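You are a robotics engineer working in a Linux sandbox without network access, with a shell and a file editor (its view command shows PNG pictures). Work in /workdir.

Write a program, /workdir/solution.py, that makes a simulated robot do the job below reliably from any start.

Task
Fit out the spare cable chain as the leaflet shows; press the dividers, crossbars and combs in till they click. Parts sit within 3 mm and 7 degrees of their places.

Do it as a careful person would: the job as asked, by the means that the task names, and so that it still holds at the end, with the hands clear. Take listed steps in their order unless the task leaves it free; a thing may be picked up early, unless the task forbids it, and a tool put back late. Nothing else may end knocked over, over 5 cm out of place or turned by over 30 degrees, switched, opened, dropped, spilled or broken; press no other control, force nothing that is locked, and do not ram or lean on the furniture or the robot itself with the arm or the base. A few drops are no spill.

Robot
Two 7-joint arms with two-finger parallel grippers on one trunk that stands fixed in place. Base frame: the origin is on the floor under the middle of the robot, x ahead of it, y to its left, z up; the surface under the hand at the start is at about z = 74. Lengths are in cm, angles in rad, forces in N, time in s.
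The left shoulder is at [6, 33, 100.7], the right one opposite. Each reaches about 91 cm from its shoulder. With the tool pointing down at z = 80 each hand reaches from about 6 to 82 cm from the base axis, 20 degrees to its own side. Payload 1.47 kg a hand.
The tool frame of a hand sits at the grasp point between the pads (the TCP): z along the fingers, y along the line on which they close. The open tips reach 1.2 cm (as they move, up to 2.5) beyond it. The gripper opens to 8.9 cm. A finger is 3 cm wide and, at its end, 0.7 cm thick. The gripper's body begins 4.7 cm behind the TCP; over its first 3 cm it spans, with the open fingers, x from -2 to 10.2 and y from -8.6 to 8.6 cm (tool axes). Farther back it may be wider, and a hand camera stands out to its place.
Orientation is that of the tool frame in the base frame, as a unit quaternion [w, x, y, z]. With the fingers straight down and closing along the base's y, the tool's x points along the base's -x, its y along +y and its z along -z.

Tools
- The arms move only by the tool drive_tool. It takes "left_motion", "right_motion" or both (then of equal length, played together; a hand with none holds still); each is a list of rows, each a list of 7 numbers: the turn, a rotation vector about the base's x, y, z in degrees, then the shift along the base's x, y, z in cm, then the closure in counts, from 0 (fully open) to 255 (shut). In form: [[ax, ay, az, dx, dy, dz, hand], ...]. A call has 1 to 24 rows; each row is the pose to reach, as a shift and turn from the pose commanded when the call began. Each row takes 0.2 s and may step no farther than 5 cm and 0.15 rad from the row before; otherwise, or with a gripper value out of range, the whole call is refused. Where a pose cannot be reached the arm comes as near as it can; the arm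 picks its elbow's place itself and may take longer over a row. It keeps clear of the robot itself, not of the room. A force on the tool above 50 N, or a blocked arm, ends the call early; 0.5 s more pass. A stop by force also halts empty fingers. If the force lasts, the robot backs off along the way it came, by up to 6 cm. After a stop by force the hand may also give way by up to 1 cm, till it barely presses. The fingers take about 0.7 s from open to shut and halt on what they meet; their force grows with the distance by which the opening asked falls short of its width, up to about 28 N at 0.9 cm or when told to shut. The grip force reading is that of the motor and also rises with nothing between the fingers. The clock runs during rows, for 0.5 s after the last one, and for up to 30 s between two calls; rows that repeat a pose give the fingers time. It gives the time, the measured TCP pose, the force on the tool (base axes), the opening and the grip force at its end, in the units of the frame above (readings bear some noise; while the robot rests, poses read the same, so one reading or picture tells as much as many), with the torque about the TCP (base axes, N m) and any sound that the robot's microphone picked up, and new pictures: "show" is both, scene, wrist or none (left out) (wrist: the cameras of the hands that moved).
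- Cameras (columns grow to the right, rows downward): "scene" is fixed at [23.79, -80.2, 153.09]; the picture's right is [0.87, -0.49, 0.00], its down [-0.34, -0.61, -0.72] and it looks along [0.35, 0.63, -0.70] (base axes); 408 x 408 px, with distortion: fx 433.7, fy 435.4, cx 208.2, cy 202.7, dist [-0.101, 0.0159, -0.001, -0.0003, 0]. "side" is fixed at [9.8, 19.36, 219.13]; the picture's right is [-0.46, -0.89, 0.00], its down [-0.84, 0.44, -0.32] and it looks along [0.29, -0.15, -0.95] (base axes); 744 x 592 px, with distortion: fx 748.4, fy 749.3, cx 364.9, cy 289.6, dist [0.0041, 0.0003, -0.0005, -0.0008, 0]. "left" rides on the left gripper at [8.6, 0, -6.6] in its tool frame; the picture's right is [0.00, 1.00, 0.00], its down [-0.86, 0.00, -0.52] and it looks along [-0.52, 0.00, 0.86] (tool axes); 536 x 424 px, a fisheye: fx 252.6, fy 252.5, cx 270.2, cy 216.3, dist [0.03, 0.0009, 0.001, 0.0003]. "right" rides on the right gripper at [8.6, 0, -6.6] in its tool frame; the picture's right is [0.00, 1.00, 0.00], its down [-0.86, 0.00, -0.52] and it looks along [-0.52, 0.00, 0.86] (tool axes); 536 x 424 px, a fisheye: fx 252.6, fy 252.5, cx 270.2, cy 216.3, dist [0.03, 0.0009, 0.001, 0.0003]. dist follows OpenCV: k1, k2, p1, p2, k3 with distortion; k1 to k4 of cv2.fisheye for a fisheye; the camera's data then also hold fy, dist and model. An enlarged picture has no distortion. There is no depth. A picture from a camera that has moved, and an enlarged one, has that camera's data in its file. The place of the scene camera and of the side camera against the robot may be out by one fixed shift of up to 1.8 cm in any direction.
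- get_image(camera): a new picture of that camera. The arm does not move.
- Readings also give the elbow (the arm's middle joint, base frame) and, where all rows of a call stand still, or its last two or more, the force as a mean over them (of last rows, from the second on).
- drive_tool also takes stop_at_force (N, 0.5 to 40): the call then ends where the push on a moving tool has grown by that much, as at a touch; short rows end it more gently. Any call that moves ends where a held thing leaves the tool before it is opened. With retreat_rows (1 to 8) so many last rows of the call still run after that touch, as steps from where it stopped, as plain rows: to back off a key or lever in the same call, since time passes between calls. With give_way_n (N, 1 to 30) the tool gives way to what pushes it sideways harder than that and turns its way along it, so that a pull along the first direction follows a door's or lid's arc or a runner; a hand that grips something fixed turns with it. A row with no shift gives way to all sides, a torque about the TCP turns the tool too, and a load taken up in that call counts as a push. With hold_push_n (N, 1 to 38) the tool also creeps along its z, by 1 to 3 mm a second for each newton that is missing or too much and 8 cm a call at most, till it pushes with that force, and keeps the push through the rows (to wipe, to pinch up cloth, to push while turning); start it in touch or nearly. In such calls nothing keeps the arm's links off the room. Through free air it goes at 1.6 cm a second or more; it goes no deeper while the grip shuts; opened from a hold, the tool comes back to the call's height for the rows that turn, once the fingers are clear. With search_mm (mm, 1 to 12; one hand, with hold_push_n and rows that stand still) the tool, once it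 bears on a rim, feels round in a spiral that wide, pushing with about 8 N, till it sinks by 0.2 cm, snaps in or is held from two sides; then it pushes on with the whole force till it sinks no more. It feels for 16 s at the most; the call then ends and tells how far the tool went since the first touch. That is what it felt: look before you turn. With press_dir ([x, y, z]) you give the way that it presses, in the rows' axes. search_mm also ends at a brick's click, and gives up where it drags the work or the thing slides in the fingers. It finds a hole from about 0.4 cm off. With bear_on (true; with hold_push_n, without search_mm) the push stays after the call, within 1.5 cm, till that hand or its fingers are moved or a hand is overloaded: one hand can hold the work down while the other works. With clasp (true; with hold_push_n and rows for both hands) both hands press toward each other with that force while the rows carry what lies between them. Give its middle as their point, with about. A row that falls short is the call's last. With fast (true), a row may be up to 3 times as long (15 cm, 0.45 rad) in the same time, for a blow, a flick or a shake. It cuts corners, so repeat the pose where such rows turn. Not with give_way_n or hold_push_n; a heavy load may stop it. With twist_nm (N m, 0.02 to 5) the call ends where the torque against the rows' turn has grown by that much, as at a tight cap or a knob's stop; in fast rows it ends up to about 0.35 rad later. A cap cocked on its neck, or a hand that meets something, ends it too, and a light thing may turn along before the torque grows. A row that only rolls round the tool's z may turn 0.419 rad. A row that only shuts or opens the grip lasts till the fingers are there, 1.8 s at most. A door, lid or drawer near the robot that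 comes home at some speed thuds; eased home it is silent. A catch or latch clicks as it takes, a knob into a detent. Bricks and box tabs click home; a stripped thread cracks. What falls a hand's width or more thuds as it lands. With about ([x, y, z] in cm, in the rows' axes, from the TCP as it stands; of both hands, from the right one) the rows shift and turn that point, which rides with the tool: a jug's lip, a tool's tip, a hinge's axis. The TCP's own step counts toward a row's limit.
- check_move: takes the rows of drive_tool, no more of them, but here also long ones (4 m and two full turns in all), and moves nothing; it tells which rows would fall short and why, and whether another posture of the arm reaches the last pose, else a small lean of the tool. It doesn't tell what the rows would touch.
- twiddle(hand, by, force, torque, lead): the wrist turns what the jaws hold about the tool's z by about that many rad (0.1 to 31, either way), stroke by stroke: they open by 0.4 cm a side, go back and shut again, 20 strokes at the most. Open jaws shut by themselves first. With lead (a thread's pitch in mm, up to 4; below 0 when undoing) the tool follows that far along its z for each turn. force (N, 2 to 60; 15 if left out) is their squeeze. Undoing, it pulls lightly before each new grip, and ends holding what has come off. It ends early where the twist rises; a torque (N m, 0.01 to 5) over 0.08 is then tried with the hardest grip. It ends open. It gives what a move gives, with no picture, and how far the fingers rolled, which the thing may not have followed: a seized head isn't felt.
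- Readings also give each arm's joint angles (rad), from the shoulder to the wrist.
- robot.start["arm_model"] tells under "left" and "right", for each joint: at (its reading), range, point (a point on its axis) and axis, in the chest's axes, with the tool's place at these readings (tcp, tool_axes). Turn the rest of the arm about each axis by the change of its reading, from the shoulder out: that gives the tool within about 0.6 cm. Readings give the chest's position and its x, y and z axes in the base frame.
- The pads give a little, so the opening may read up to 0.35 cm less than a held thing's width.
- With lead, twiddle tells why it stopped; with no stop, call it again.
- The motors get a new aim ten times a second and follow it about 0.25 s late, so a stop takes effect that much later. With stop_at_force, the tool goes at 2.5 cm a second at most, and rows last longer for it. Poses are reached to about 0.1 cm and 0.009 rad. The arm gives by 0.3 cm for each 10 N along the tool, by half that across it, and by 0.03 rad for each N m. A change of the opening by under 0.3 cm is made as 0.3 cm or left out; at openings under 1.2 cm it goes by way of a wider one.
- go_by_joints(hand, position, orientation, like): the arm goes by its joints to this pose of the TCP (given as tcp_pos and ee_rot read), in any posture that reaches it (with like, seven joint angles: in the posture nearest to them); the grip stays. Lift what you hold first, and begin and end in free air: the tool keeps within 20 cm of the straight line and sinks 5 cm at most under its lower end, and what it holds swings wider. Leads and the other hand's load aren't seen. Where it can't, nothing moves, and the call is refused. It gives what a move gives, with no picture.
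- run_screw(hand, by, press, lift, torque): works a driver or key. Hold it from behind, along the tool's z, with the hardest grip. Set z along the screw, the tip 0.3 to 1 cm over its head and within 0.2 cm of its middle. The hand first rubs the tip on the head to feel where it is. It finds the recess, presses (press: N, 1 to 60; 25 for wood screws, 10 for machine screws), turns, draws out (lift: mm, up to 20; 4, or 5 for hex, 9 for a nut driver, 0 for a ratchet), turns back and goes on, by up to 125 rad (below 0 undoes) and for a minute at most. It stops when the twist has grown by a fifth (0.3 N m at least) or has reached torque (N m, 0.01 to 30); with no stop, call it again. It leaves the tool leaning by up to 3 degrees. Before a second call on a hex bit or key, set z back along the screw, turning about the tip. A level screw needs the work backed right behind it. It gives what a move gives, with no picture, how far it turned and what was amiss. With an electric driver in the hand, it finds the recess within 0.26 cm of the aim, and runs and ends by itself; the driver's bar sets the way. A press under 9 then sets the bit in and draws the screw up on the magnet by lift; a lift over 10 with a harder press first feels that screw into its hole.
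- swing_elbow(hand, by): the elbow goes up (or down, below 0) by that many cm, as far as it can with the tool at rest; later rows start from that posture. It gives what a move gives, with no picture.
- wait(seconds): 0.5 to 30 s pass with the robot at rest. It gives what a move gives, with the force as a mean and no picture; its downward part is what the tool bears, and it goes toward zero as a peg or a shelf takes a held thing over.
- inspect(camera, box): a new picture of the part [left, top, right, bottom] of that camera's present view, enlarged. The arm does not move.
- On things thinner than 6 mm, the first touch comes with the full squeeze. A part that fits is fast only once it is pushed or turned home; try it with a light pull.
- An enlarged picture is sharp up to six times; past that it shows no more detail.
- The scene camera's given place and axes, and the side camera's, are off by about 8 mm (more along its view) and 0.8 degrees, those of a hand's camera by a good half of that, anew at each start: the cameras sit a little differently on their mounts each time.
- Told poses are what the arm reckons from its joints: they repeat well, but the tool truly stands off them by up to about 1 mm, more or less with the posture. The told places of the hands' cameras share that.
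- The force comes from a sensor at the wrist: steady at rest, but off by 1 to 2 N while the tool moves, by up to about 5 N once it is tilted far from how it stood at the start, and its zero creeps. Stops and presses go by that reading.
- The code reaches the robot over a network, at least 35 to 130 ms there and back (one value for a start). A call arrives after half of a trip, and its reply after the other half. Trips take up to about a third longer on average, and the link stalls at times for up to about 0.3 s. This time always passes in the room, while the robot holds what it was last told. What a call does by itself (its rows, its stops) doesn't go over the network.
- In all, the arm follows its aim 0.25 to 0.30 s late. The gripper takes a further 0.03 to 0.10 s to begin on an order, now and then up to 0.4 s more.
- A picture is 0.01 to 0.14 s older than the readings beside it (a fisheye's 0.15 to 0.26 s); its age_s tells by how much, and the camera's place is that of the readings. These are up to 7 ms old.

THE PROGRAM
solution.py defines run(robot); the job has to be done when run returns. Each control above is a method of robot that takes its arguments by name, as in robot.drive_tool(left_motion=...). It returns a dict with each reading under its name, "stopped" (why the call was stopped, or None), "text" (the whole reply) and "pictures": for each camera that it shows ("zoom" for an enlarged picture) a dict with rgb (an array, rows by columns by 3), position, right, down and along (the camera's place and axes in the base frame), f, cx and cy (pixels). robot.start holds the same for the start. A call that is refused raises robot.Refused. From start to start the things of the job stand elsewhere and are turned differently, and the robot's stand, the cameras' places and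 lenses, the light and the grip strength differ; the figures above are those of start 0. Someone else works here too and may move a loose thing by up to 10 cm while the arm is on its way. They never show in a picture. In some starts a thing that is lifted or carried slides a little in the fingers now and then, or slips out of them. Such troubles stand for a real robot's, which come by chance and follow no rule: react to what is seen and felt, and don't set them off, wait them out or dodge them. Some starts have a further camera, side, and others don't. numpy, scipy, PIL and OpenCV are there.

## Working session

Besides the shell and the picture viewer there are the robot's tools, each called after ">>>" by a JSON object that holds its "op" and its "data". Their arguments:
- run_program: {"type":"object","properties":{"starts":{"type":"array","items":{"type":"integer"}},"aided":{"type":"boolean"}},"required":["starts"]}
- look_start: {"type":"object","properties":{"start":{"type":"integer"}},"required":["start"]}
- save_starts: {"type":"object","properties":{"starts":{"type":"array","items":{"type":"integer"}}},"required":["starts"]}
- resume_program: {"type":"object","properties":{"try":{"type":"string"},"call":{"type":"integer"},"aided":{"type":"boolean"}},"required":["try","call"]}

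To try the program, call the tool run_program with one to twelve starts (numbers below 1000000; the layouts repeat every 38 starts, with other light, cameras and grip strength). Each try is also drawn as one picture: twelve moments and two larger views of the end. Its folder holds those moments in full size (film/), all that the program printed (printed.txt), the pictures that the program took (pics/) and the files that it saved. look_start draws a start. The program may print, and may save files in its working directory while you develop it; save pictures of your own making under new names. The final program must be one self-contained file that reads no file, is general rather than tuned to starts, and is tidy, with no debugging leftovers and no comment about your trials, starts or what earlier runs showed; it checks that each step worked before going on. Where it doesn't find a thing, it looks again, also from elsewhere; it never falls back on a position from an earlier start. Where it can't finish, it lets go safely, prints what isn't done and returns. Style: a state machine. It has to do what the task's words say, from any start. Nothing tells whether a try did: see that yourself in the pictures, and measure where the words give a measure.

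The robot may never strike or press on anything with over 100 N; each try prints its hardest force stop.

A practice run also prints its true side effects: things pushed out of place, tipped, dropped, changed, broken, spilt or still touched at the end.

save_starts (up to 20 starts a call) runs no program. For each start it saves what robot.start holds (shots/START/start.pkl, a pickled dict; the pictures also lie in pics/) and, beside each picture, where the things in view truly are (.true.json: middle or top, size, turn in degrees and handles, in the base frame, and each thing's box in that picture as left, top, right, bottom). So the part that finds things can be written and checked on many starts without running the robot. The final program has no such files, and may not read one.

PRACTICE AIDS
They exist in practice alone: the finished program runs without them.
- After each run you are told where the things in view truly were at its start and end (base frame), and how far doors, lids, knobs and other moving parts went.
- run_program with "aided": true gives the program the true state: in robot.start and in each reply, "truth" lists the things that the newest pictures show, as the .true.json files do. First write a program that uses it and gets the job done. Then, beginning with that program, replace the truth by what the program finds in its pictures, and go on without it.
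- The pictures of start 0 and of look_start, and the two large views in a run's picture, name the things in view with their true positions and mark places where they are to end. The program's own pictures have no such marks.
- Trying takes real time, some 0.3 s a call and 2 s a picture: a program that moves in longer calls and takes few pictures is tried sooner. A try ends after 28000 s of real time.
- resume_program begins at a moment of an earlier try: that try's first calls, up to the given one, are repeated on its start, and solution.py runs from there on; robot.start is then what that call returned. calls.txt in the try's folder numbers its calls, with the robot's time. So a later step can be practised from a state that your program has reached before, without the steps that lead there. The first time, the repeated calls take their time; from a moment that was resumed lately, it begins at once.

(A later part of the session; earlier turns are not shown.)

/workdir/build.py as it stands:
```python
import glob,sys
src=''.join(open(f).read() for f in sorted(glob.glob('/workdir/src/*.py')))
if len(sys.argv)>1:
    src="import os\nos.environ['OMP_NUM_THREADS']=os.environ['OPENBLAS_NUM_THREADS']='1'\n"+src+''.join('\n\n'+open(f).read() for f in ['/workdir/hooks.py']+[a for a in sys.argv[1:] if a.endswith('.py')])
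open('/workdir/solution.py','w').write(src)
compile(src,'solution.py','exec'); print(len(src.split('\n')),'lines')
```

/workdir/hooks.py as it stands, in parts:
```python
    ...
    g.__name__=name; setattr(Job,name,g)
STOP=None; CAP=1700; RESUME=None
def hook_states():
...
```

```bash
cd /workdir && cat src/f_arm.py
```

```text
# ---------------------------------------------------------------------------
# The arms
# ---------------------------------------------------------------------------
class Setback(Exception):
    """A step did not work out; the job has to take stock."""


class Refusal(Setback):
    """The robot would not do a move."""


class Kinematics:
    REST = np.array([0, 0, 0, 1.8, 0, 1.2, 0.0])
    EASE = np.array([0.3, 0.3, 1.0, 0.3, 0.6, 0.3, 0.2])      # how much each joint should stay near its rest
    SPAN = 64.4                                               # from shoulder to wrist, at the most
    YIELD = 1.7 / np.array([1500, 1500, 1000, 1000, 1000, 800, 65])   # rad for each N m

    def __init__(self, model, chest):
        self.at = np.array(model["at"])
        self.low, self.high = np.array(model["range"]).T
        self.points = apply(chest, model["point"])
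        self.axes = unit(model["axis"]) @ chest[:3, :3].T
        axes = np.array(model["tool_axes"])
        self.tool = chest @ frame(axes[2], axes[1], model["tcp"])
        self.skew = np.array([np.cross(np.eye(3), axis) for axis in self.axes])
        self.shoulder = self.points[1]
        self.neighbour = np.array([28, -38 * np.sign(self.shoulder[1])])    # (x, y) of the other arm at rest

    def forward(self, q):
        """Tool poses, and points on the joints' axes and these axes, for rows of joint angles."""
        q = (np.atleast_2d(q) - self.at)[..., None, None]
        steps = np.eye(3) + np.sin(q) * self.skew + (1 - np.cos(q)) * (self.skew @ self.skew)
        R, t = np.tile(np.eye(3), (len(q), 1, 1)), np.zeros((len(q), 3))
        points, axes = np.empty((2, len(q), 7, 3))
        for j in range(7):
            points[:, j], axes[:, j] = R @ self.points[j] + t, R @ self.axes[j]
            R = R @ steps[:, j]
            t = points[:, j] - R @ self.points[j]
        return pose(R, t) @ self.tool, points, axes

    def solve(self, goals, q, steps, relax=0.0):
        """Joint angles for the goals, starting from q, and which of them get there."""
        for k in range(steps):
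            T, points, axes = self.forward(q)
            turned = Rotation.from_matrix(goals[:, :3, :3] @ T[:, :3, :3].transpose(0, 2, 1)).as_rotvec()
            error = np.c_[(goals - T)[:, :3, 3] / 30, turned]
            Jt = np.concatenate([np.cross(axes, T[:, None, :3, 3] - points) / 30, axes], 2)
            J = Jt.transpose(0, 2, 1)
            drift = (relax * (k < steps - 8) * self.EASE * (self.REST - q))[..., None]
            step = (drift + Jt @ np.linalg.solve(J @ Jt + 1e-3 * np.eye(6), error[..., None] - J @ drift))[..., 0]
            step /= np.maximum(1, np.abs(step).max(1, keepdims=True) / 0.6)
            q = np.clip(q + step, self.low + 0.08, self.high - 0.08)
        return q, np.linalg.norm(error, axis=1) < 0.003

    def stretch(self, T):
        """How far from the shoulder the wrist has to be at least, with the tool at T."""
        line = T[..., :3, 3] - self.shoulder
        along = (line * T[..., :3, 2]).sum(-1)
        return np.hypot(along - 24.7, np.linalg.norm(np.cross(line, T[..., :3, 2]), axis=-1) - 7.6)

    def postures(self, paths):
        """For each path of tool poses the easiest joint angles to begin it with, and their strain
        (infinite where the path cannot be followed)."""
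        seeds = np.array([self.REST + [a, 0.3, 0, 0, 0, 0, b] for a in (-0.5, 0.5) for b in (-2.2, 0, 2.2)])
        paths = np.repeat(paths, len(seeds), 0)
        first, good = self.solve(paths[:, 0], np.tile(seeds, (len(paths) // len(seeds), 1)), 32, 0.3)
        q, strain = first, 0
        for k in range(paths.shape[1]):
            if k:
                before, (q, there) = q, self.solve(paths[:, k], q, 10)
                good &= there & (np.abs(q - before).max(1) < 1.2)
            good &= self.stretch(paths[:, k]) < self.SPAN
            cramped = np.maximum(0.35 - np.minimum(q - self.low, self.high - q), 0).sum(1)
            crossing = np.maximum(30 - np.linalg.norm(paths[:, k, :2, 3] - self.neighbour, axis=1), 0)
            strain = np.maximum(strain, 0.3 * (((q - self.REST) * self.EASE) ** 2).sum(1) + 3 * cramped + 0.02 * crossing ** 2
                                + 0.1 * np.maximum(self.stretch(paths[:, k]) - self.SPAN + 4, 0) ** 2)
        strain = np.where(good, strain, np.inf).reshape(-1, len(seeds))
        return first.reshape(-1, len(seeds), 7)[np.arange(len(strain)), strain.argmin(1)], strain.min(1)

    def give(self, q, wrench):
        """The turn (rad) and shift (cm) by which the arm gives under a torque (N m) and force (N) on the tool."""
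        T, points, axes = (value[0] for value in self.forward(q))
        lever = np.cross(axes, T[:3, 3] - points)
        bend = self.YIELD * (axes @ wrench[:3] + lever @ wrench[3:] / 100)
        return np.r_[bend @ axes, bend @ lever]


class Link:
    """The line to the robot, with its latest readings and the clicks and pops heard so far."""

    def __init__(self, robot):
        self.robot, self.readings = robot, dict(robot.start)
        self.clicks, self.pops, self.settled = 0, 0, True

    def call(self, tool, **arguments):
        try:
            reply = getattr(self.robot, tool)(**arguments)
        except self.robot.Refused as refusal:
            raise Refusal(f"{tool} was refused: {refusal}") from None
        self.readings.update(reply)
        self.settled = tool in ("wait", "inspect")
        heard = " ".join(line for line in reply["text"].splitlines() if line.startswith("heard"))
        self.clicks += heard.count("snap") + heard.count("click")
        self.pops += heard.count("pop")
        return reply

    def settle(self):
        if not self.settled:
            self.call("wait", seconds=0.5)


class Arm:
    def __init__(self, link, hand):
        self.link, self.hand = link, hand
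        self.side = 1 if hand == "left" else -1
        start = link.readings
        self.joints = Kinematics(start["arm_model"][hand],
                                 pose(np.transpose(start["chest axes"]), start["chest position"]))
        self.lens = {key: start["pictures"][hand][key] for key in ("f", "cx", "cy")}
        self.frame_size = np.array(start["pictures"][hand]["rgb"].shape[1::-1])
        self.home = shift(36, 40 * self.side, 100) @ HALF_TURN @ DOWN
        self.aim, self.closure = self.T, 0
        self.zero = np.zeros(6)             # what the wrist's sensor last read in free air
        self.mount, self.white = MOUNT, None
        self.load = self.pinch = None       # the part in the hand, and how it is held
        self.hold = self.expected = None    # its pose in the tool's frame: as last seen, and as it was gripped

    def reading(self, name):
        return np.array(self.link.readings[f"{self.hand}_{name}"], float)

    @property
    def T(self):
        return pose(Rotation.from_quat(np.roll(self.reading("ee_rot"), -1)).as_matrix(), self.reading("tcp_pos"))

    @property
    def q(self):
        return self.reading("joint angles")

    @property
    def opening(self):
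        return float(self.reading("width"))

    @property
    def wrench(self):
        return np.r_[self.reading("moment"), self.reading("force")] - self.zero

    def rows(self, poses):
        turns = Rotation.from_matrix(poses[:, :3, :3] @ self.aim[:3, :3].T).as_rotvec(degrees=True)
        return np.c_[turns, poses[:, :3, 3] - self.aim[:3, 3], [self.closure] * len(poses)].tolist()

    def move(self, goal, step=3.5, **options):
        """Go straight to the goal, at step cm a row. Tells why the move was stopped, if it was."""
        start = self.aim
        length, degrees = gap(start, goal)
        count = int(max(length / step, degrees / 7.5)) + 1
        poses = blend(start, goal, np.arange(1, count + 1) / count)
        for k in range(0, count, 24):
            reply = self.link.call("drive_tool", **{f"{self.hand}_motion": self.rows(poses[k:k + 24])}, **options)
            self.aim = poses[k:k + 24][-1]
            if "left the tool" in (reply["stopped"] or ""):
                raise Setback(f"the {self.hand} hand has lost what it held")
            if reply["stopped"]:
                line = (goal - start)[:3, 3]
                self.aim = blend(start, goal, (self.T - start)[:3, 3] @ line / (line @ line)) if length > 0.1 else self.T
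                return reply["stopped"]
        return None

    def glide(self, goal, step=3.5):
        """Go straight to the goal through free air."""
        for _ in range(2):
            length, degrees = gap(self.aim, self.T)
            if length > 0.09 or degrees > 0.7:
                self.aim = self.T
            stopped = self.move(goal, step)
            length, degrees = gap(goal, self.T)
            if stopped:
                raise Setback(f"the {self.hand} arm was stopped: {stopped}")
            self.zero = self.zero + self.wrench
            if length < 0.12 and degrees < 1:
                return
        if length > 0.4 or degrees > 2.5:
            raise Setback(f"the {self.hand} arm fell {length:.1f} cm and {degrees:.0f} degrees short")

    def touch_down(self, goal, spare):
        """Go gently towards the goal, and back by spare if the fingers meet something. Tells whether they did."""
        met = self.move(goal, 0.1, stop_at_force=3)
        if met and spare > 0.03:
            self.aim = self.T
            self.move(self.aim @ shift(0, 0, -spare))
        return bool(met)

    def swing(self, goal, q):
        """Go to the goal by the joints."""
        turned = Rotation.from_matrix(goal[:3, :3]).as_quat()
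        reply = self.link.call("go_by_joints", hand=self.hand, position=goal[:3, 3].tolist(),
                               orientation=np.roll(turned, 1).tolist(), like=q.tolist())
        self.aim = goal if gap(goal, self.T)[0] < 0.15 else self.T
        if reply["stopped"]:
            raise Setback(f"the {self.hand} arm was stopped: {reply['stopped']}")

    def give_way(self, wrench):
        """Move the aim so that this much of the load comes off the tool. Tells why that was stopped, if it was."""
        give = 0.85 * self.joints.give(self.q, wrench)
        return self.move(pose(twist(give)[:3, :3] @ self.aim[:3, :3], self.aim[:3, 3] + give[3:]))

    def bear(self, force):
        """Make the tool, which rests on something, bear on it straight down with that force."""
        return self.give_way(np.r_[0, 0, 0, self.wrench[3:] - force * Z])

    def relax(self):
        """Give way till the tool is free of load, so that it stays where it is when the jaws open."""
        for _ in range(5):
            if np.linalg.norm(self.wrench * [10, 10, 15, 1, 1, 0.5]) < 3:
                break
            self.give_way(self.wrench)
        self.aim = self.T

    def drag(self, goal):
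        """Take the finger tips, lightly pressed on what they touch, to a goal at their level."""
        for _ in range(2):
            rest = pose(goal[:3, :3] @ self.T[:3, :3].T @ self.aim[:3, :3], (self.aim + (goal - self.T))[:3, 3])
            rest[2, 3] = self.aim[2, 3]
            if self.move(rest, 0.2, hold_push_n=4, press_dir=[0, 0, -1], stop_at_force=10):
                break
        self.relax()

    def jaws(self, opening):
        self.closure = int(np.clip(round((OPEN - opening) / PER_COUNT), 0, 255)) if opening > 0 else 255
        self.link.call("drive_tool", **{f"{self.hand}_motion": self.rows(np.array([self.aim] * 2))})

    def holds(self, pinch):
        return abs(self.opening - pinch.width) < min(0.35, 0.6 * pinch.width)

    def grip(self, thing, pinch, hold):
        """Shut the jaws on a part, which should then sit at hold in the tool's frame."""
        wide = self.opening
        self.jaws(0)
        if not self.holds(pinch):
            missed = self.opening
            self.jaws(wide)
            raise Setback(f"the jaws shut to {missed:.1f} cm on the {thing.kind.name}, not to {pinch.width:.1f}")
        self.load, self.pinch, self.hold, self.expected = thing, pinch, hold, hold

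    def release(self, by):
        self.jaws(self.opening + by)
        self.load = self.pinch = self.hold = None

    def measure(self):
        """Find from a picture how the part sits between the pads."""
        shape, pinch = self.load.shape, self.pinch
        if not self.holds(pinch):
            raise Setback(f"the {self.load.kind.name} has slipped")
        view = self.zoom((self.T @ self.hold)[:3, 3], shape.radius + 1.0)
        view = View(view.rgb, view.f, view.centre, self.mount, gripper(np.eye(4), pinch.width - 0.1), self.white)
        fit = pinch.see(view, self.expected, self.load.kind.colour)
        if fit.score < 0.4:
            raise Setback(f"the {self.load.kind.name} is not seen in the hand")
        self.hold = face_up(shape, fit.T, [view])
        if apart(shape, self.hold, self.expected) > 0.3:
            self.expected = self.hold

    def picture(self, box_):
        self.link.settle()
        picture = self.link.call("inspect", camera=self.hand, box=[int(edge) for edge in box_])["pictures"]["zoom"]
        blockers = gripper(self.T, self.opening) + ([(self.load.shape, self.T @ self.hold)] if self.load else [])
        return View(picture["rgb"], picture["f"], (picture["cx"], picture["cy"]), self.T @ self.mount, blockers,
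                    self.white)

    def zoom(self, point, radius):
        """An enlarged picture of what lies within radius of the point."""
        local = apply(inverse(self.T @ self.mount), point)
        off_axis = np.radians(angle(local, Z))
        middle = [self.lens["cx"], self.lens["cy"]] + unit(local[:2]) * self.lens["f"] * off_axis * (1 + 0.03 * off_axis ** 2)
        half = np.clip(self.lens["f"] * np.arctan(radius / np.linalg.norm(local)), 40, 190)
        middle = np.clip(middle, half + 1, self.frame_size - half - 1)
        return self.picture([*(middle - half), *(middle + half)])

    def calibrate(self):
        """Find the camera's mount from how the fingers look to it, against the bare table."""
        views, openings = [], []
        for opening, boxes in ((2.6, [(200, 240, 340, 380)]), (5.7, [(180, 215, 360, 395)]),
                               (OPEN, [(120, 250, 250, 380), (290, 250, 420, 380)])):
            self.jaws(opening)
            for box_ in boxes:
                view = self.picture(box_)
                views.append(View(view.rgb, view.f, view.centre, MOUNT))
                openings.append(self.opening)
        mount = calibrate(views, openings)
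        if mount is not None:
            self.mount = mount
        return mount is not None
```

```bash
cd /workdir && sed -i 's/CAP=1700/CAP=2400/' hooks.py && python build.py dev && cp -r src old/src_ctx13a && df -h /workdir | tail -1 && du -sh runs
```

```text
2624 lines
/dev/vda        252G   18G   64G  22% /
15G	runs
```

>>> {"op": "run_program", "data": {"starts": [124,125,126,127,128,129,130,131,132,133,134,135]}}

```text
start 124: the program ran to its end; ended at 1149 s after 892 calls; force stops 0; side effects: none; picture: runs/047_start124/film.png
truly, at the start (base frame, cm): chain shelf middle [62.1, -30.4, 76.1], turned -96.0 degrees; chain shelf middle [61.5, -37.0, 76.1], turned -96.0 degrees; chain divider middle [59.3, 0.9, 75.4], turned -19.0 degrees; chain divider middle [64.6, -9.0, 74.6], turned -88.0 degrees; chain divider middle [64.8, -16.4, 74.6], turned -106.0 degrees; chain divider middle [51.1, -46.5, 74.4], turned 170.0 degrees; chain crossbar middle [32.0, 31.8, 74.7], turned -125.0 degrees; chain crossbar middle [53.3, 34.7, 74.7], turned -28.0 degrees; chain crossbar middle [61.7, 35.5, 74.7], turned 4.0 degrees; chain crossbar middle [53.6, 23.0, 74.7], turned 102.0 degrees; chain crossbar middle [72.9, 24.9, 74.7], turned 140.0 degrees; tie comb middle [73.4, -16.5, 74.6], turned -88.0 degrees; tie comb middle [65.5, 6.9, 74.9], turned 0.0 degrees; divider holder middle [55.1, -33.0, 74.9], turned -96.0 degrees
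truly, at the end (base frame, cm): chain shelf middle [56.6, -6.2, 77.4], turned 90.0 degrees; chain shelf middle [56.6, 6.2, 77.4], turned 90.0 degrees; chain divider middle [58.3, 6.2, 76.8], turned -90.0 degrees; chain divider middle [54.7, -6.2, 76.8], turned -90.0 degrees; chain divider middle [58.3, -6.2, 76.8], turned 90.0 degrees; chain divider middle [54.7, 6.2, 76.8], turned -90.0 degrees; chain crossbar middle [56.5, 0.0, 79.1], turned -90.0 degrees; chain crossbar middle [56.5, 12.4, 79.1], turned -90.0 degrees; chain crossbar middle [56.5, -12.4, 79.1], turned 90.0 degrees; chain crossbar middle [56.5, 6.2, 79.1], turned 90.0 degrees; chain crossbar middle [56.5, -6.2, 79.1], turned -90.0 degrees; tie comb middle [56.5, 18.7, 76.5], turned 90.0 degrees; tie comb middle [56.5, -18.7, 76.5], turned -90.0 degrees; divider holder middle [55.1, -33.0, 74.9], turned -96.0 degrees
pick: the left hand has lost what it held
pick: the left hand has lost what it held
insert: the comb does not go in

start 125: the program ran to its end; ended at 1018 s after 835 calls; force stops 0; side effects: none; picture: runs/047_start125/film.png
truly, at the start (base frame, cm): chain shelf middle [64.0, -19.1, 76.1], turned -91.0 degrees; chain shelf middle [63.9, -25.7, 76.1], turned -91.0 degrees; chain divider middle [41.4, -4.9, 74.4], turned -110.0 degrees; chain divider middle [79.4, -7.1, 74.4], turned 177.0 degrees; chain divider middle [72.6, -2.9, 74.4], turned 155.0 degrees; chain divider middle [69.2, -24.8, 74.9], turned -69.0 degrees; chain crossbar middle [49.7, 41.4, 74.7], turned 86.0 degrees; chain crossbar middle [72.3, 32.7, 74.7], turned 97.0 degrees; chain crossbar middle [50.9, 47.0, 74.7], turned 86.0 degrees; chain crossbar middle [70.6, 49.1,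 74.7], turned -91.0 degrees; chain crossbar middle [67.6, 41.1, 74.7], turned 110.0 degrees; tie comb middle [75.1, 57.0, 74.6], turned -50.0 degrees; tie comb middle [39.6, 16.5, 74.6], turned -26.0 degrees; divider holder middle [57.1, -22.3, 74.9], turned -91.0 degrees; comb holder middle [71.0, 15.0, 74.8], turned -90.0 degrees
truly, at the end (base frame, cm): chain shelf middle [56.6, 8.8, 77.4], turned 90.0 degrees; chain shelf middle [56.6, 21.2, 77.4], turned 90.0 degrees; chain divider middle [58.3, 21.2, 76.8], turned -90.0 degrees; chain divider middle [54.7, 21.2, 76.8], turned 90.0 degrees; chain divider middle [58.3, 8.8, 76.8], turned 90.0 degrees; chain divider middle [54.7, 8.8, 76.8], turned -90.0 degrees; chain crossbar middle [56.5, 2.6, 79.1], turned 90.0 degrees; chain crossbar middle [56.5, 15.0, 79.1], turned -90.0 degrees; chain crossbar middle [56.5, 21.2, 79.1], turned 90.0 degrees; chain crossbar middle [56.5, 8.8, 79.1], turned -90.0 degrees; chain crossbar middle [56.5, 27.4, 79.1], turned 90.0 degrees; tie comb middle [56.5, 33.7, 76.5], turned -90.0 degrees; tie comb middle [56.5, -3.7, 76.5], turned 90.0 degrees; divider holder middle [57.1, -22.3, 74.9], turned -91.0 degrees
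pick: the jaws shut to 0.0 cm on the crossbar, not to 2.2
pick: the left arm fell 0.5 cm and 1 degrees short

start 126: the program ran to its end; ended at 1337 s after 848 calls; force stops 0; side effects: none; picture: runs/047_start126/film.png
truly, at the start (base frame, cm): chain shelf middle [64.7, -25.9, 76.1], turned -88.0 degrees; chain shelf middle [64.9, -32.5, 76.1], turned -88.0 degrees; chain divider middle [53.1, -3.0, 74.6], turned 148.0 degrees; chain divider middle [52.7, -16.7, 74.6], turned -98.0 degrees; chain divider middle [62.0, -37.3, 75.0], turned 0.0 degrees; chain divider middle [61.8, -14.1, 75.6], turned 90.0 degrees; chain crossbar middle [47.0, 17.7, 74.7], turned 37.0 degrees; chain crossbar middle [55.6, 45.2, 74.7], turned -125.0 degrees; chain crossbar middle [74.7, 47.0, 74.7], turned -174.0 degrees; chain crossbar middle [86.2, 33.8, 74.7], turned 103.0 degrees; chain crossbar middle [61.0, 32.4, 74.7], turned -108.0 degrees; tie comb middle [73.8, -21.7, 74.6], turned -160.0 degrees; tie comb middle [71.1, 18.5, 74.8], turned -13.0 degrees; divider holder middle [58.0, -29.4, 74.9], turned -88.0 degrees; comb holder middle [76.0, 5.0, 74.8], turned -90.0 degrees
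truly, at the end (base frame, cm): chain shelf middle [64.7, -25.9, 76.1], turned -88.0 degrees; chain shelf middle [64.9, -32.5, 76.1], turned -88.0 degrees; chain divider middle [53.1, -3.0, 74.6], turned 148.0 degrees; chain divider middle [52.7, -16.7, 74.6], turned -98.0 degrees; chain divider middle [62.0, -37.3, 75.0], turned 0.0 degrees; chain divider middle [64.5, 11.6, 77.4], turned -90.0 degrees; chain crossbar middle [47.0, 17.7, 74.7], turned 37.0 degrees; chain crossbar middle [55.6, 45.2, 74.7], turned -125.0 degrees; chain crossbar middle [74.7, 47.0, 74.7], turned -174.0 degrees; chain crossbar middle [86.2, 33.8, 74.7], turned 103.0 degrees; chain crossbar middle [61.0, 32.4, 74.7], turned -108.0 degrees; tie comb middle [73.8, -21.7, 74.6], turned -160.0 degrees; tie comb middle [71.1, 18.5, 74.8], turned -13.0 degrees; divider holder middle [58.0, -29.4, 74.9], turned -88.0 degrees
insert: the divider does not go in
insert: the divider does not go in
insert: the divider does not go in
lay: no place to lay the divider down
lay: no place to lay the divider down
pick: the fingers met something on their way to the divider
insert: the divider does not go in
insert: the divider does not go in
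insert: the divider does not go in
insert: the divider does not go in
pick: the fingers met something on their way to the divider
pick: the fingers met something on their way to the divider
insert: the divider does not go in
lay: no place to lay the divider down
lay: no place to lay the divider down
Not done: 4 x divider
Not done: 2 x shelf
Not done: 5 x crossbar
Not done: 2 x comb

start 127: the program ran to its end; ended at 1268 s after 1015 calls; force stops 0; side effects: none; picture: runs/047_start127/film.png
truly, at the start (base frame, cm): chain shelf middle [69.3, -28.0, 76.1], turned -95.0 degrees; chain shelf middle [68.7, -34.6, 76.1], turned -95.0 degrees; chain divider middle [44.0, 4.2, 74.4], turned -150.0 degrees; chain divider middle [30.6, -17.1, 74.4], turned -103.0 degrees; chain divider middle [77.3, -5.5, 74.4], turned -3.0 degrees; chain divider middle [59.9, -48.2, 74.4], turned 62.0 degrees; chain crossbar middle [34.1, 25.8, 74.7], turned 72.0 degrees; chain crossbar middle [45.8, 31.1, 74.7], turned 179.0 degrees; chain crossbar middle [58.1, 41.7, 74.7], turned 57.0 degrees; chain crossbar middle [77.7, 25.0, 74.7], turned 96.0 degrees; chain crossbar middle [62.4, 25.7, 74.7], turned -83.0 degrees; tie comb middle [72.9, 15.6, 74.6], turned -87.0 degrees; tie comb middle [70.6, -16.9, 74.6], turned 67.0 degrees; divider holder middle [62.2, -30.7, 74.9], turned -95.0 degrees; comb holder middle [71.0, 0.0, 74.8], turned -90.0 degrees
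truly, at the end (base frame, cm): chain shelf middle [56.5, 6.2, 77.5], turned -90.0 degrees; chain shelf middle [56.5, -6.2, 77.4], turned 90.0 degrees; chain divider middle [58.3, -6.2, 76.8], turned -90.0 degrees; chain divider middle [58.3, 6.2, 76.8], turned 90.0 degrees; chain divider middle [54.7, -6.2, 76.8], turned -90.0 degrees; chain divider middle [54.7, 6.2, 76.9], turned -89.0 degrees; chain crossbar middle [56.5, 6.2, 79.1], turned 90.0 degrees; chain crossbar middle [56.5, 12.4, 79.1], turned -90.0 degrees; chain crossbar middle [56.5, 0.0, 79.1], turned 90.0 degrees; chain crossbar middle [56.5, -6.2, 79.1], turned 90.0 degrees; chain crossbar middle [56.5, -12.4, 79.1], turned -90.0 degrees; tie comb middle [56.5, -18.7, 76.5], turned 90.0 degrees; tie comb middle [56.5, 18.7, 76.5], turned -90.0 degrees; divider holder middle [62.2, -30.7, 74.9], turned -95.0 degrees
measure: the divider is not seen in the hand
measure: the divider is not seen in the hand
measure: the divider is not seen in the hand
lay: no place to lay the divider down
lay: no place to lay the divider down
pick: the fingers met something on their way to the crossbar
push: the crossbar does not click

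start 128: the program ran to its end; ended at 986 s after 808 calls; force stops 0; side effects: none; picture: runs/047_start128/film.png
truly, at the start (base frame, cm): chain shelf middle [70.2, -20.5, 76.1], turned -104.0 degrees; chain shelf middle [68.6, -26.9, 76.1], turned -104.0 degrees; chain divider middle [65.6, 5.4, 74.6], turned -172.0 degrees; chain divider middle [32.4, -6.2, 74.4], turned -122.0 degrees; chain divider middle [38.9, -22.1, 74.4], turned 65.0 degrees; chain divider middle [43.0, 1.6, 74.4], turned -31.0 degrees; chain crossbar middle [38.4, 36.2, 74.7], turned 18.0 degrees; chain crossbar middle [54.7, 46.2, 74.7], turned -22.0 degrees; chain crossbar middle [40.3, 47.4, 74.7], turned -84.0 degrees; chain crossbar middle [65.8, 27.0, 74.7], turned 0.0 degrees; chain crossbar middle [70.6, 58.1, 74.7], turned -142.0 degrees; tie comb middle [69.8, 40.4, 74.6], turned 53.0 degrees; tie comb middle [57.6, 33.9, 75.8], turned -40.0 degrees; divider holder middle [62.8, -22.1, 74.9], turned -104.0 degrees; comb holder middle [71.0, 15.0, 74.8], turned -90.0 degrees
truly, at the end (base frame, cm): chain shelf middle [56.5, 8.8, 77.4], turned 90.0 degrees; chain shelf middle [56.5, 21.2, 77.4], turned -90.0 degrees; chain divider middle [54.7, 8.8, 76.8], turned 90.0 degrees; chain divider middle [54.7, 21.2, 76.8], turned 90.0 degrees; chain divider middle [58.3, 8.8, 76.8], turned -90.0 degrees; chain divider middle [58.3, 21.2, 76.8], turned -90.0 degrees; chain crossbar middle [56.5, 2.6, 79.1], turned 90.0 degrees; chain crossbar middle [56.5, 8.8, 79.1], turned -90.0 degrees; chain crossbar middle [56.5, 15.0, 79.1], turned -90.0 degrees; chain crossbar middle [56.5, 21.2, 79.1], turned -90.0 degrees; chain crossbar middle [56.5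, 27.4, 79.1], turned -90.0 degrees; tie comb middle [56.5, -3.7, 76.5], turned 90.0 degrees; tie comb middle [56.5, 33.7, 76.5], turned -90.0 degrees; divider holder middle [62.8, -22.1, 74.9], turned -104.0 degrees

start 129: the program ran to its end; ended at 1120 s after 861 calls; force stops 0; side effects: none; picture: runs/047_start129/film.png
truly, at the start (base frame, cm): chain shelf middle [63.0, -37.7, 76.1], turned -79.0 degrees; chain shelf middle [64.2, -44.2, 76.1], turned -79.0 degrees; chain divider middle [43.2, -14.8, 74.4], turned -130.0 degrees; chain divider middle [80.1, -41.0, 74.4], turned -108.0 degrees; chain divider middle [60.9, -2.8, 75.6], turned 161.0 degrees; chain divider middle [62.7, -11.2, 75.6], turned -157.0 degrees; chain crossbar middle [58.0, 26.3, 74.7], turned -38.0 degrees; chain crossbar middle [84.3, 21.1, 74.7], turned 176.0 degrees; chain crossbar middle [71.3, 27.4, 74.7], turned -152.0 degrees; chain crossbar middle [38.8, 25.8, 74.7], turned -18.0 degrees; chain crossbar middle [61.4, 40.5, 74.7], turned 125.0 degrees; tie comb middle [41.9, 4.1, 74.6], turned -53.0 degrees; tie comb middle [75.8, -24.6, 74.6], turned 101.0 degrees; divider holder middle [56.9, -42.2, 74.9], turned -79.0 degrees; comb holder middle [76.0, -5.0, 74.8], turned -90.0 degrees
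truly, at the end (base frame, cm): chain shelf middle [61.5, 1.2, 77.4], turned -90.0 degrees; chain shelf middle [61.5, -11.2, 77.4], turned -90.0 degrees; chain divider middle [63.3, -11.2, 76.8], turned 90.0 degrees; chain divider middle [59.7, -11.2, 76.8], turned -90.0 degrees; chain divider middle [59.7, 1.2, 76.8], turned -90.0 degrees; chain divider middle [63.3, 1.2, 76.8], turned 90.0 degrees; chain crossbar middle [61.5, -5.0, 79.1], turned -90.0 degrees; chain crossbar middle [61.5, -17.4, 79.1], turned 90.0 degrees; chain crossbar middle [61.5, -11.2, 79.1], turned 90.0 degrees; chain crossbar middle [61.5, 7.4, 79.1], turned -90.0 degrees; chain crossbar middle [61.5, 1.2, 79.1], turned 90.0 degrees; tie comb middle [61.5, 13.7, 76.5], turned 90.0 degrees; tie comb middle [61.5, -23.7, 76.5], turned 90.0 degrees; divider holder middle [56.9, -42.2, 74.9], turned -79.0 degrees
carry: the left arm was stopped: stopped (left hand): the held thing left the tool; the commanded pose is now the measured one
align: the left arm fell 0.5 cm and 0 degrees short

start 130: the program ran to its end; ended at 1073 s after 864 calls; force stops 0; side effects: none; picture: runs/047_start130/film.png
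truly, at the start (base frame, cm): chain shelf middle [66.8, -14.2, 76.1], turned -90.0 degrees; chain shelf middle [66.8, -20.8, 76.1], turned -90.0 degrees; chain divider middle [56.3, 15.8, 75.6], turned 148.0 degrees; chain divider middle [72.7, -30.6, 74.4], turned -30.0 degrees; chain divider middle [76.1, -4.4, 74.4], turned 148.0 degrees; chain divider middle [69.4, -9.5, 75.0], turned 72.0 degrees; chain crossbar middle [37.7, 50.4, 74.7], turned -40.0 degrees; chain crossbar middle [55.8, 46.8, 74.7], turned -148.0 degrees; chain crossbar middle [34.7, 22.7, 74.7], turned 144.0 degrees; chain crossbar middle [43.2, 18.9, 74.7], turned 1.0 degrees; chain crossbar middle [69.1, 48.7, 74.7], turned 56.0 degrees; tie comb middle [69.2, 33.1, 74.6], turned -54.0 degrees; tie comb middle [79.7, -19.8, 74.6], turned -148.0 degrees; divider holder middle [60.0, -17.5, 74.9], turned -90.0 degrees
truly, at the end (base frame, cm): chain shelf middle [56.5, 21.2, 77.4], turned -90.0 degrees; chain shelf middle [56.5, 8.8, 77.4], turned -90.0 degrees; chain divider middle [58.3, 21.2, 76.8], turned 90.0 degrees; chain divider middle [58.3, 8.8, 76.8], turned -90.0 degrees; chain divider middle [54.7, 21.2, 76.8], turned 90.0 degrees; chain divider middle [54.7, 8.8, 76.8], turned 90.0 degrees; chain crossbar middle [56.5, 8.8, 79.1], turned -90.0 degrees; chain crossbar middle [56.5, 21.2, 79.1], turned -90.0 degrees; chain crossbar middle [56.5, 2.6, 79.1], turned 90.0 degrees; chain crossbar middle [56.5, 15.0, 79.1], turned 90.0 degrees; chain crossbar middle [56.5, 27.4, 79.1], turned 90.0 degrees; tie comb middle [56.5, -3.7, 76.5], turned 90.0 degrees; tie comb middle [56.5, 33.7, 76.5], turned 90.0 degrees; divider holder middle [60.0, -17.5, 74.9], turned -90.0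 degrees
insert: the divider does not go in
push: the divider does not click

start 131: the program ran to its end; ended at 1276 s after 996 calls; force stops 0; side effects: none; picture: runs/047_start131/film.png
truly, at the start (base frame, cm): chain shelf middle [69.6, -18.6, 76.1], turned -94.0 degrees; chain shelf middle [69.2, -25.2, 76.1], turned -94.0 degrees; chain divider middle [47.1, 13.7, 74.4], turned -31.0 degrees; chain divider middle [47.3, 5.5, 74.4], turned -45.0 degrees; chain divider middle [47.8, -6.9, 74.4], turned 15.0 degrees; chain divider middle [70.7, -3.4, 74.6], turned 47.0 degrees; chain crossbar middle [45.6, 39.3, 74.7], turned -91.0 degrees; chain crossbar middle [58.5, 51.9, 74.7], turned 177.0 degrees; chain crossbar middle [49.2, 48.2, 74.7], turned -147.0 degrees; chain crossbar middle [77.8, 47.9, 74.7], turned -93.0 degrees; chain crossbar middle [77.7, 35.3, 74.7], turned 63.0 degrees; tie comb middle [51.8, 30.9, 74.8], turned -173.0 degrees; tie comb middle [83.5, 38.8, 74.6], turned -78.0 degrees
truly, at the end (base frame, cm): chain shelf middle [61.4, 21.2, 77.4], turned 90.0 degrees; chain shelf middle [61.5, 8.8, 77.4], turned -90.0 degrees; chain divider middle [63.3, 8.8, 76.8], turned 90.0 degrees; chain divider middle [63.3, 21.2, 76.8], turned 90.0 degrees; chain divider middle [59.7, 21.2, 76.8], turned -90.0 degrees; chain divider middle [59.7, 8.8, 76.8], turned 90.0 degrees; chain crossbar middle [61.5, 2.6, 79.1], turned -90.0 degrees; chain crossbar middle [61.5, 27.4, 79.1], turned 90.0 degrees; chain crossbar middle [61.5, 15.0, 79.1], turned -90.0 degrees; chain crossbar middle [61.5, 8.8, 79.1], turned -90.0 degrees; chain crossbar middle [61.5, 21.2, 79.1], turned 90.0 degrees; tie comb middle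 [61.5, 33.7, 76.5], turned 90.0 degrees; tie comb middle [61.5, -3.7, 76.5], turned 90.0 degrees; divider holder middle [62.6, -21.5, 74.9], turned -94.0 degrees
measure: the divider is not seen in the hand
pick: the fingers met something on their way to the crossbar
insert: the comb does not go in
insert: the comb does not go in
insert: the comb does not go in
lay: no place to lay the comb down
lay: no place to lay the comb down

start 132: the program ran to its end; ended at 960 s after 779 calls; force stops 0; side effects: none; picture: runs/047_start132/film.png
truly, at the start (base frame, cm): chain shelf middle [73.5, -37.9, 76.1], turned -97.0 degrees; chain shelf middle [72.6, -44.4, 76.1], turned -97.0 degrees; chain divider middle [62.6, -16.4, 75.6], turned 104.0 degrees; chain divider middle [47.4, -25.0, 74.4], turned 43.0 degrees; chain divider middle [68.9, -26.6, 74.6], turned -127.0 degrees; chain divider middle [49.3, -43.9, 74.4], turned 87.0 degrees; chain crossbar middle [41.9, 23.8, 74.7], turned 8.0 degrees; chain crossbar middle [51.6, 20.0, 74.7], turned 87.0 degrees; chain crossbar middle [72.1, 37.6, 74.7], turned 40.0 degrees; chain crossbar middle [62.2, 25.2, 74.7], turned -176.0 degrees; chain crossbar middle [80.6, 22.2, 74.7], turned -162.0 degrees; tie comb middle [42.8, -1.7, 74.6], turned -52.0 degrees; tie comb middle [62.2, -6.1, 75.8], turned -12.0 degrees; divider holder middle [66.3, -40.3, 74.9], turned -97.0 degrees
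truly, at the end (base frame, cm): chain shelf middle [61.5, 1.2, 77.4], turned -90.0 degrees; chain shelf middle [61.5, -11.2, 77.4], turned -90.0 degrees; chain divider middle [63.3, 1.2, 76.8], turned -90.0 degrees; chain divider middle [63.3, -11.2, 76.8], turned -90.0 degrees; chain divider middle [59.7, -11.2, 76.8], turned 90.0 degrees; chain divider middle [59.7, 1.2, 76.8], turned -90.0 degrees; chain crossbar middle [61.5, -11.2, 79.1], turned -90.0 degrees; chain crossbar middle [61.5, 1.2, 79.1], turned 90.0 degrees; chain crossbar middle [61.5, 7.4, 79.1], turned 90.0 degrees; chain crossbar middle [61.5, -5.0, 79.1], turned -90.0 degrees; chain crossbar middle [61.5, -17.4, 79.1], turned -90.0 degrees; tie comb middle [61.5, 13.7, 76.5], turned 90.0 degrees; tie comb middle [61.5, -23.7, 76.5], turned 90.0 degrees; divider holder middle [66.3, -40.3, 74.9], turned -97.0 degrees

start 133: the program ran to its end; ended at 1214 s after 947 calls; force stops 0; side effects: none; picture: runs/047_start133/film.png
truly, at the start (base frame, cm): chain shelf middle [73.4, -38.6, 76.1], turned -83.0 degrees; chain shelf middle [74.1, -45.1, 76.1], turned -83.0 degrees; chain divider middle [53.6, -29.4, 75.6], turned 144.0 degrees; chain divider middle [53.6, -16.9, 75.4], turned 167.0 degrees; chain divider middle [43.1, -13.5, 74.4], turned 57.0 degrees; chain divider middle [64.3, -51.6, 75.3], turned 117.0 degrees; chain crossbar middle [52.7, 24.9, 74.7], turned 23.0 degrees; chain crossbar middle [59.3, 35.0, 74.7], turned 6.0 degrees; chain crossbar middle [36.3, 14.3, 74.7], turned 2.0 degrees; chain crossbar middle [62.2, 17.6, 74.7], turned -24.0 degrees; chain crossbar middle [75.9, 21.2, 74.7], turned -5.0 degrees; tie comb middle [75.3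, 6.4, 74.6], turned -177.0 degrees; tie comb middle [58.3, -24.1, 75.8], turned -168.0 degrees; divider holder middle [67.0, -42.6, 74.9], turned -83.0 degrees; comb holder middle [71.0, -10.0, 74.8], turned -90.0 degrees
truly, at the end (base frame, cm): chain shelf middle [56.5, -3.8, 77.4], turned -90.0 degrees; chain shelf middle [56.5, -16.2, 77.4], turned 89.0 degrees; chain divider middle [54.7, -16.2, 76.8], turned 90.0 degrees; chain divider middle [58.3, -3.8, 76.8], turned -90.0 degrees; chain divider middle [54.7, -3.8, 76.8], turned -90.0 degrees; chain divider middle [58.3, -16.2, 76.8], turned -90.0 degrees; chain crossbar middle [56.5, -10.0, 79.1], turned 90.0 degrees; chain crossbar middle [56.5, -22.4, 79.1], turned 90.0 degrees; chain crossbar middle [56.5, 2.4, 79.1], turned 90.0 degrees; chain crossbar middle [56.5, -16.2, 79.1], turned 90.0 degrees; chain crossbar middle [56.5, -3.8, 79.1], turned 90.0 degrees; tie comb middle [56.5, -28.7, 76.5], turned -90.0 degrees; tie comb middle [56.5, 8.7, 76.5], turned -90.0 degrees; divider holder middle [67.0, -42.6, 74.9], turned -83.0 degrees
lay: the right arm was stopped: stopped (right hand): the held thing left the tool; the commanded pose is now the measured one
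pick: the jaws shut to 0.0 cm on the crossbar, not to 2.2
pick: the left hand has lost what it held

start 134: the program ran to its end; ended at 987 s after 802 calls; force stops 0; side effects: none; picture: runs/047_start134/film.png
truly, at the start (base frame, cm): chain shelf middle [76.8, -36.2, 76.1], turned -89.0 degrees; chain shelf middle [76.9, -42.8, 76.1], turned -89.0 degrees; chain divider middle [71.0, -23.5, 74.6], turned -112.0 degrees; chain divider middle [49.6, -6.4, 74.4], turned 151.0 degrees; chain divider middle [64.0, -31.1, 75.5], turned -38.0 degrees; chain divider middle [63.3, -21.3, 75.6], turned -144.0 degrees; chain crossbar middle [53.9, 30.6, 74.7], turned 16.0 degrees; chain crossbar middle [45.8, 3.3, 74.7], turned 134.0 degrees; chain crossbar middle [72.9, 19.0, 74.7], turned -166.0 degrees; chain crossbar middle [87.5, 25.9, 74.7], turned 20.0 degrees; chain crossbar middle [73.8, 32.9, 74.7], turned 58.0 degrees; tie comb middle [79.1, -25.0, 74.6], turned -32.0 degrees; tie comb middle [63.0, 9.2, 75.8], turned -20.0 degrees
truly, at the end (base frame, cm): chain shelf middle [61.5, -11.2, 77.4], turned 90.0 degrees; chain shelf middle [61.5, 1.2, 77.4], turned -90.0 degrees; chain divider middle [59.7, -11.2, 76.8], turned 90.0 degrees; chain divider middle [59.7, 1.2, 76.8], turned 90.0 degrees; chain divider middle [63.3, -11.2, 76.8], turned -90.0 degrees; chain divider middle [63.3, 1.2, 76.8], turned -90.0 degrees; chain crossbar middle [61.5, 7.4, 79.1], turned 90.0 degrees; chain crossbar middle [61.5, -5.0, 79.1], turned 90.0 degrees; chain crossbar middle [61.5, 1.2, 79.1], turned -90.0 degrees; chain crossbar middle [61.5, -17.4, 79.1], turned 90.0 degrees; chain crossbar middle [61.5, -11.2, 79.1], turned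 90.0 degrees; tie comb middle [61.5, 13.7, 76.5], turned 90.0 degrees; tie comb middle [61.5, -23.7, 76.5], turned 90.0 degrees; divider holder middle [70.0, -39.5, 74.9], turned -89.0 degrees

start 135: the program ran to its end; ended at 1137 s after 850 calls; force stops 0; side effects: none; picture: runs/047_start135/film.png
truly, at the start (base frame, cm): chain shelf middle [81.0, -38.2, 76.1], turned -107.0 degrees; chain shelf middle [79.1, -44.5, 76.1], turned -107.0 degrees; chain divider middle [53.5, -22.6, 74.7], turned 9.0 degrees; chain divider middle [56.5, -28.6, 74.4], turned -26.0 degrees; chain divider middle [51.9, -2.2, 74.4], turned 172.0 degrees; chain divider middle [48.7, -11.6, 74.4], turned 98.0 degrees; chain crossbar middle [58.4, 21.4, 74.7], turned 76.0 degrees; chain crossbar middle [41.4, 12.5, 74.7], turned 103.0 degrees; chain crossbar middle [46.1, 24.5, 74.7], turned 6.0 degrees; chain crossbar middle [67.7, 36.0, 74.7], turned 32.0 degrees; chain crossbar middle [75.1, 17.5, 74.7], turned -24.0 degrees; tie comb middle [81.3, 27.9, 74.6], turned -65.0 degrees; tie comb middle [63.2, -17.8, 75.8], turned 3.0 degrees
truly, at the end (base frame, cm): chain shelf middle [61.5, 1.2, 77.4], turned -90.0 degrees; chain shelf middle [61.6, -11.2, 77.4], turned 90.0 degrees; chain divider middle [59.7, -11.2, 76.8], turned 90.0 degrees; chain divider middle [63.3, -11.2, 76.8], turned 90.0 degrees; chain divider middle [59.7, 1.2, 76.8], turned -90.0 degrees; chain divider middle [63.3, 1.2, 76.8], turned -90.0 degrees; chain crossbar middle [61.5, 7.4, 79.1], turned 90.0 degrees; chain crossbar middle [61.5, -17.4, 79.1], turned 90.0 degrees; chain crossbar middle [61.5, -5.0, 79.1], turned 90.0 degrees; chain crossbar middle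 [61.5, 1.2, 79.1], turned 90.0 degrees; chain crossbar middle [61.5, -11.2, 79.1], turned -90.0 degrees; tie comb middle [61.5, -23.7, 76.5], turned 90.0 degrees; tie comb middle [61.5, 13.7, 76.5], turned 90.0 degrees; divider holder middle [73.6, -39.3, 74.9], turned -107.0 degrees
```

```bash
cd /workdir && cat lg.sh sb.sh; grep -n "refit_chain\|update\|== \|!!" runs/047_start126/log.txt | cut -c1-230 | head -60
```

```text
#!/bin/bash
# lg.sh RUN [all]  : condensed log
d=/workdir/runs/$1; [ -d $d ] || d=$(ls -d /workdir/runs/$1* | tail -1)
if [ -z "$2" ]; then grep -v "^#" $d/log.txt | cut -c1-230; else awk -v a=$2 -v b=$3 '/^#[0-9]/{n=substr($1,2)+0} n>=a&&n<=b' $d/log.txt | grep -v " pic " | sed 's/stopped in row \([0-9]*\) ([a-z]* hand): /STOP\1 /; s/the force on the tool changed by as much as was asked.*got/force/; s/; the commanded pose is now the measured one//; s/.stop_at_force./sf/' | cut -c1-260; fi
#!/bin/bash
# sb.sh RUN [before] [after]: context of setbacks
./lg.sh $1 | cut -c1-175 | grep -B${2:-4} -A${3:-3} '^!!'
1:== calibrate  call 0 cpu 0 setbacks 0
20:== survey  call 24 cpu 2 setbacks 0
58:    update ('[62.38  5.31 74.  ] r[-0.  0.  0.]', 15, 'leafl [92.7  3.7 74. ] 0.62 | divid [ 58.1 -29.4  74. ] 0.82 | comb  [76.6  5.3 74. ] 0.66 | shelf [ 64.9 -32.5  76.1] 0.88 | shelf [ 64.7 -25.9  76.1] 0.87 | comb [ 73.8 -
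59:== choose  call 73 cpu 36 setbacks 0
60:== survey  call 73 cpu 36 setbacks 0
99:    update ('[62.38  5.31 74.  ] r[-0.  0.  0.]', 16, 'leafl [92.7  3.7 74. ] 0.62 | divid [ 58.1 -29.4  74. ] 0.82 | comb  [76.6  5.3 74. ] 0.66 | shelf [ 64.9 -32.5  76.1] 0.88 | shelf [ 64.7 -25.9  76.1] 0.87 | comb [ 73.8 -
100:== choose  call 123 cpu 42 setbacks 0
101:== locate divider call 123 cpu 42 setbacks 0
107:    refit_chain True 0.53 n662 moved [-0.14 -0.29  0.  ] now [62.26  5.02 74.  ] r[-0.  0. -0.] (0.2s)
109:== decide divider call 130 cpu 43 setbacks 0
111:== pick divider call 130 cpu 51 setbacks 0
122:== measure divider call 140 cpu 52 setbacks 0
125:== hand_over divider call 142 cpu 52 setbacks 0
141:== measure divider call 158 cpu 52 setbacks 0
144:== carry divider call 160 cpu 53 setbacks 0
146:== align divider call 161 cpu 53 setbacks 0
149:    refit_chain False 0.20 n327 moved [0. 0. 0.] now [62.26  5.02 74.  ] r[-0.  0. -0.] (0.1s)
155:    refit_chain True 0.41 n315 moved [ 0.11 -0.21 -0.01] now [62.39  4.81 73.99] r[-0.   0.   0.1] (0.1s)
156:== insert divider call 169 cpu 53 setbacks 0
166:!! insert: the divider does not go in
167:== recover divider call 178 cpu 53 setbacks 1
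171:== measure divider call 181 cpu 53 setbacks 1
174:== carry divider call 183 cpu 54 setbacks 1
176:== align divider call 184 cpu 54 setbacks 1
179:    refit_chain True 0.39 n325 moved [-0.03 -0.03  0.  ] now [62.35  4.77 73.99] r[-0.   0.   0.1] (0.1s)
184:    refit_chain True 0.45 n320 moved [ 0.04  0.07 -0.01] now [62.39  4.84 73.98] r[-0.   0.   0.1] (0.1s)
185:== insert divider call 191 cpu 54 setbacks 1
195:!! insert: the divider does not go in
196:== recover divider call 200 cpu 54 setbacks 2
200:== measure divider call 203 cpu 54 setbacks 2
203:== carry divider call 205 cpu 55 setbacks 2
205:== align divider call 206 cpu 55 setbacks 2
208:    refit_chain False 0.19 n324 moved [0. 0. 0.] now [62.39  4.84 73.98] r[-0.   0.   0.1] (0.1s)
214:    refit_chain True 0.44 n318 moved [-0.01  0.02  0.  ] now [62.38  4.86 73.99] r[-0.   0.   0.1] (0.1s)
215:== insert divider call 214 cpu 55 setbacks 2
224:!! insert: the divider does not go in
225:== recover divider call 222 cpu 55 setbacks 3
229:== lay divider call 225 cpu 55 setbacks 3
230:!! lay: no place to lay the divider down
231:== recover divider call 225 cpu 55 setbacks 4
233:== lay divider call 226 cpu 55 setbacks 4
234:!! lay: no place to lay the divider down
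235:== recover divider call 226 cpu 55 setbacks 5
237:== put_down divider call 227 cpu 55 setbacks 5
242:== locate divider call 231 cpu 55 setbacks 5
250:    refit_chain True 0.67 n641 moved [-0.4  -0.04  0.02] now [61.99  4.82 74.01] r[-0.  -0.   0.2] (0.2s)
252:== decide divider call 240 cpu 58 setbacks 5
254:== pick divider call 240 cpu 62 setbacks 5
262:!! pick: the fingers met something on their way to the divider
263:== recover divider call 247 cpu 62 setbacks 6
267:== choose divider call 250 cpu 62 setbacks 6
268:== locate divider call 250 cpu 62 setbacks 6
274:    refit_chain True 0.74 n661 moved [-0.02 -0.   -0.01] now [61.98  4.82 74.  ] r[-0.  -0.   0.2] (0.2s)
276:== decide divider call 257 cpu 65 setbacks 6
278:== pick divider call 257 cpu 68 setbacks 6
289:== measure divider call 267 cpu 68 setbacks 6
292:== lay divider call 269 cpu 68 setbacks 6
298:== locate divider call 274 cpu 69 setbacks 6.5
307:== decide divider call 283 cpu 69 setbacks 6.5
309:== pick divider call 283 cpu 78 setbacks 6.5
```

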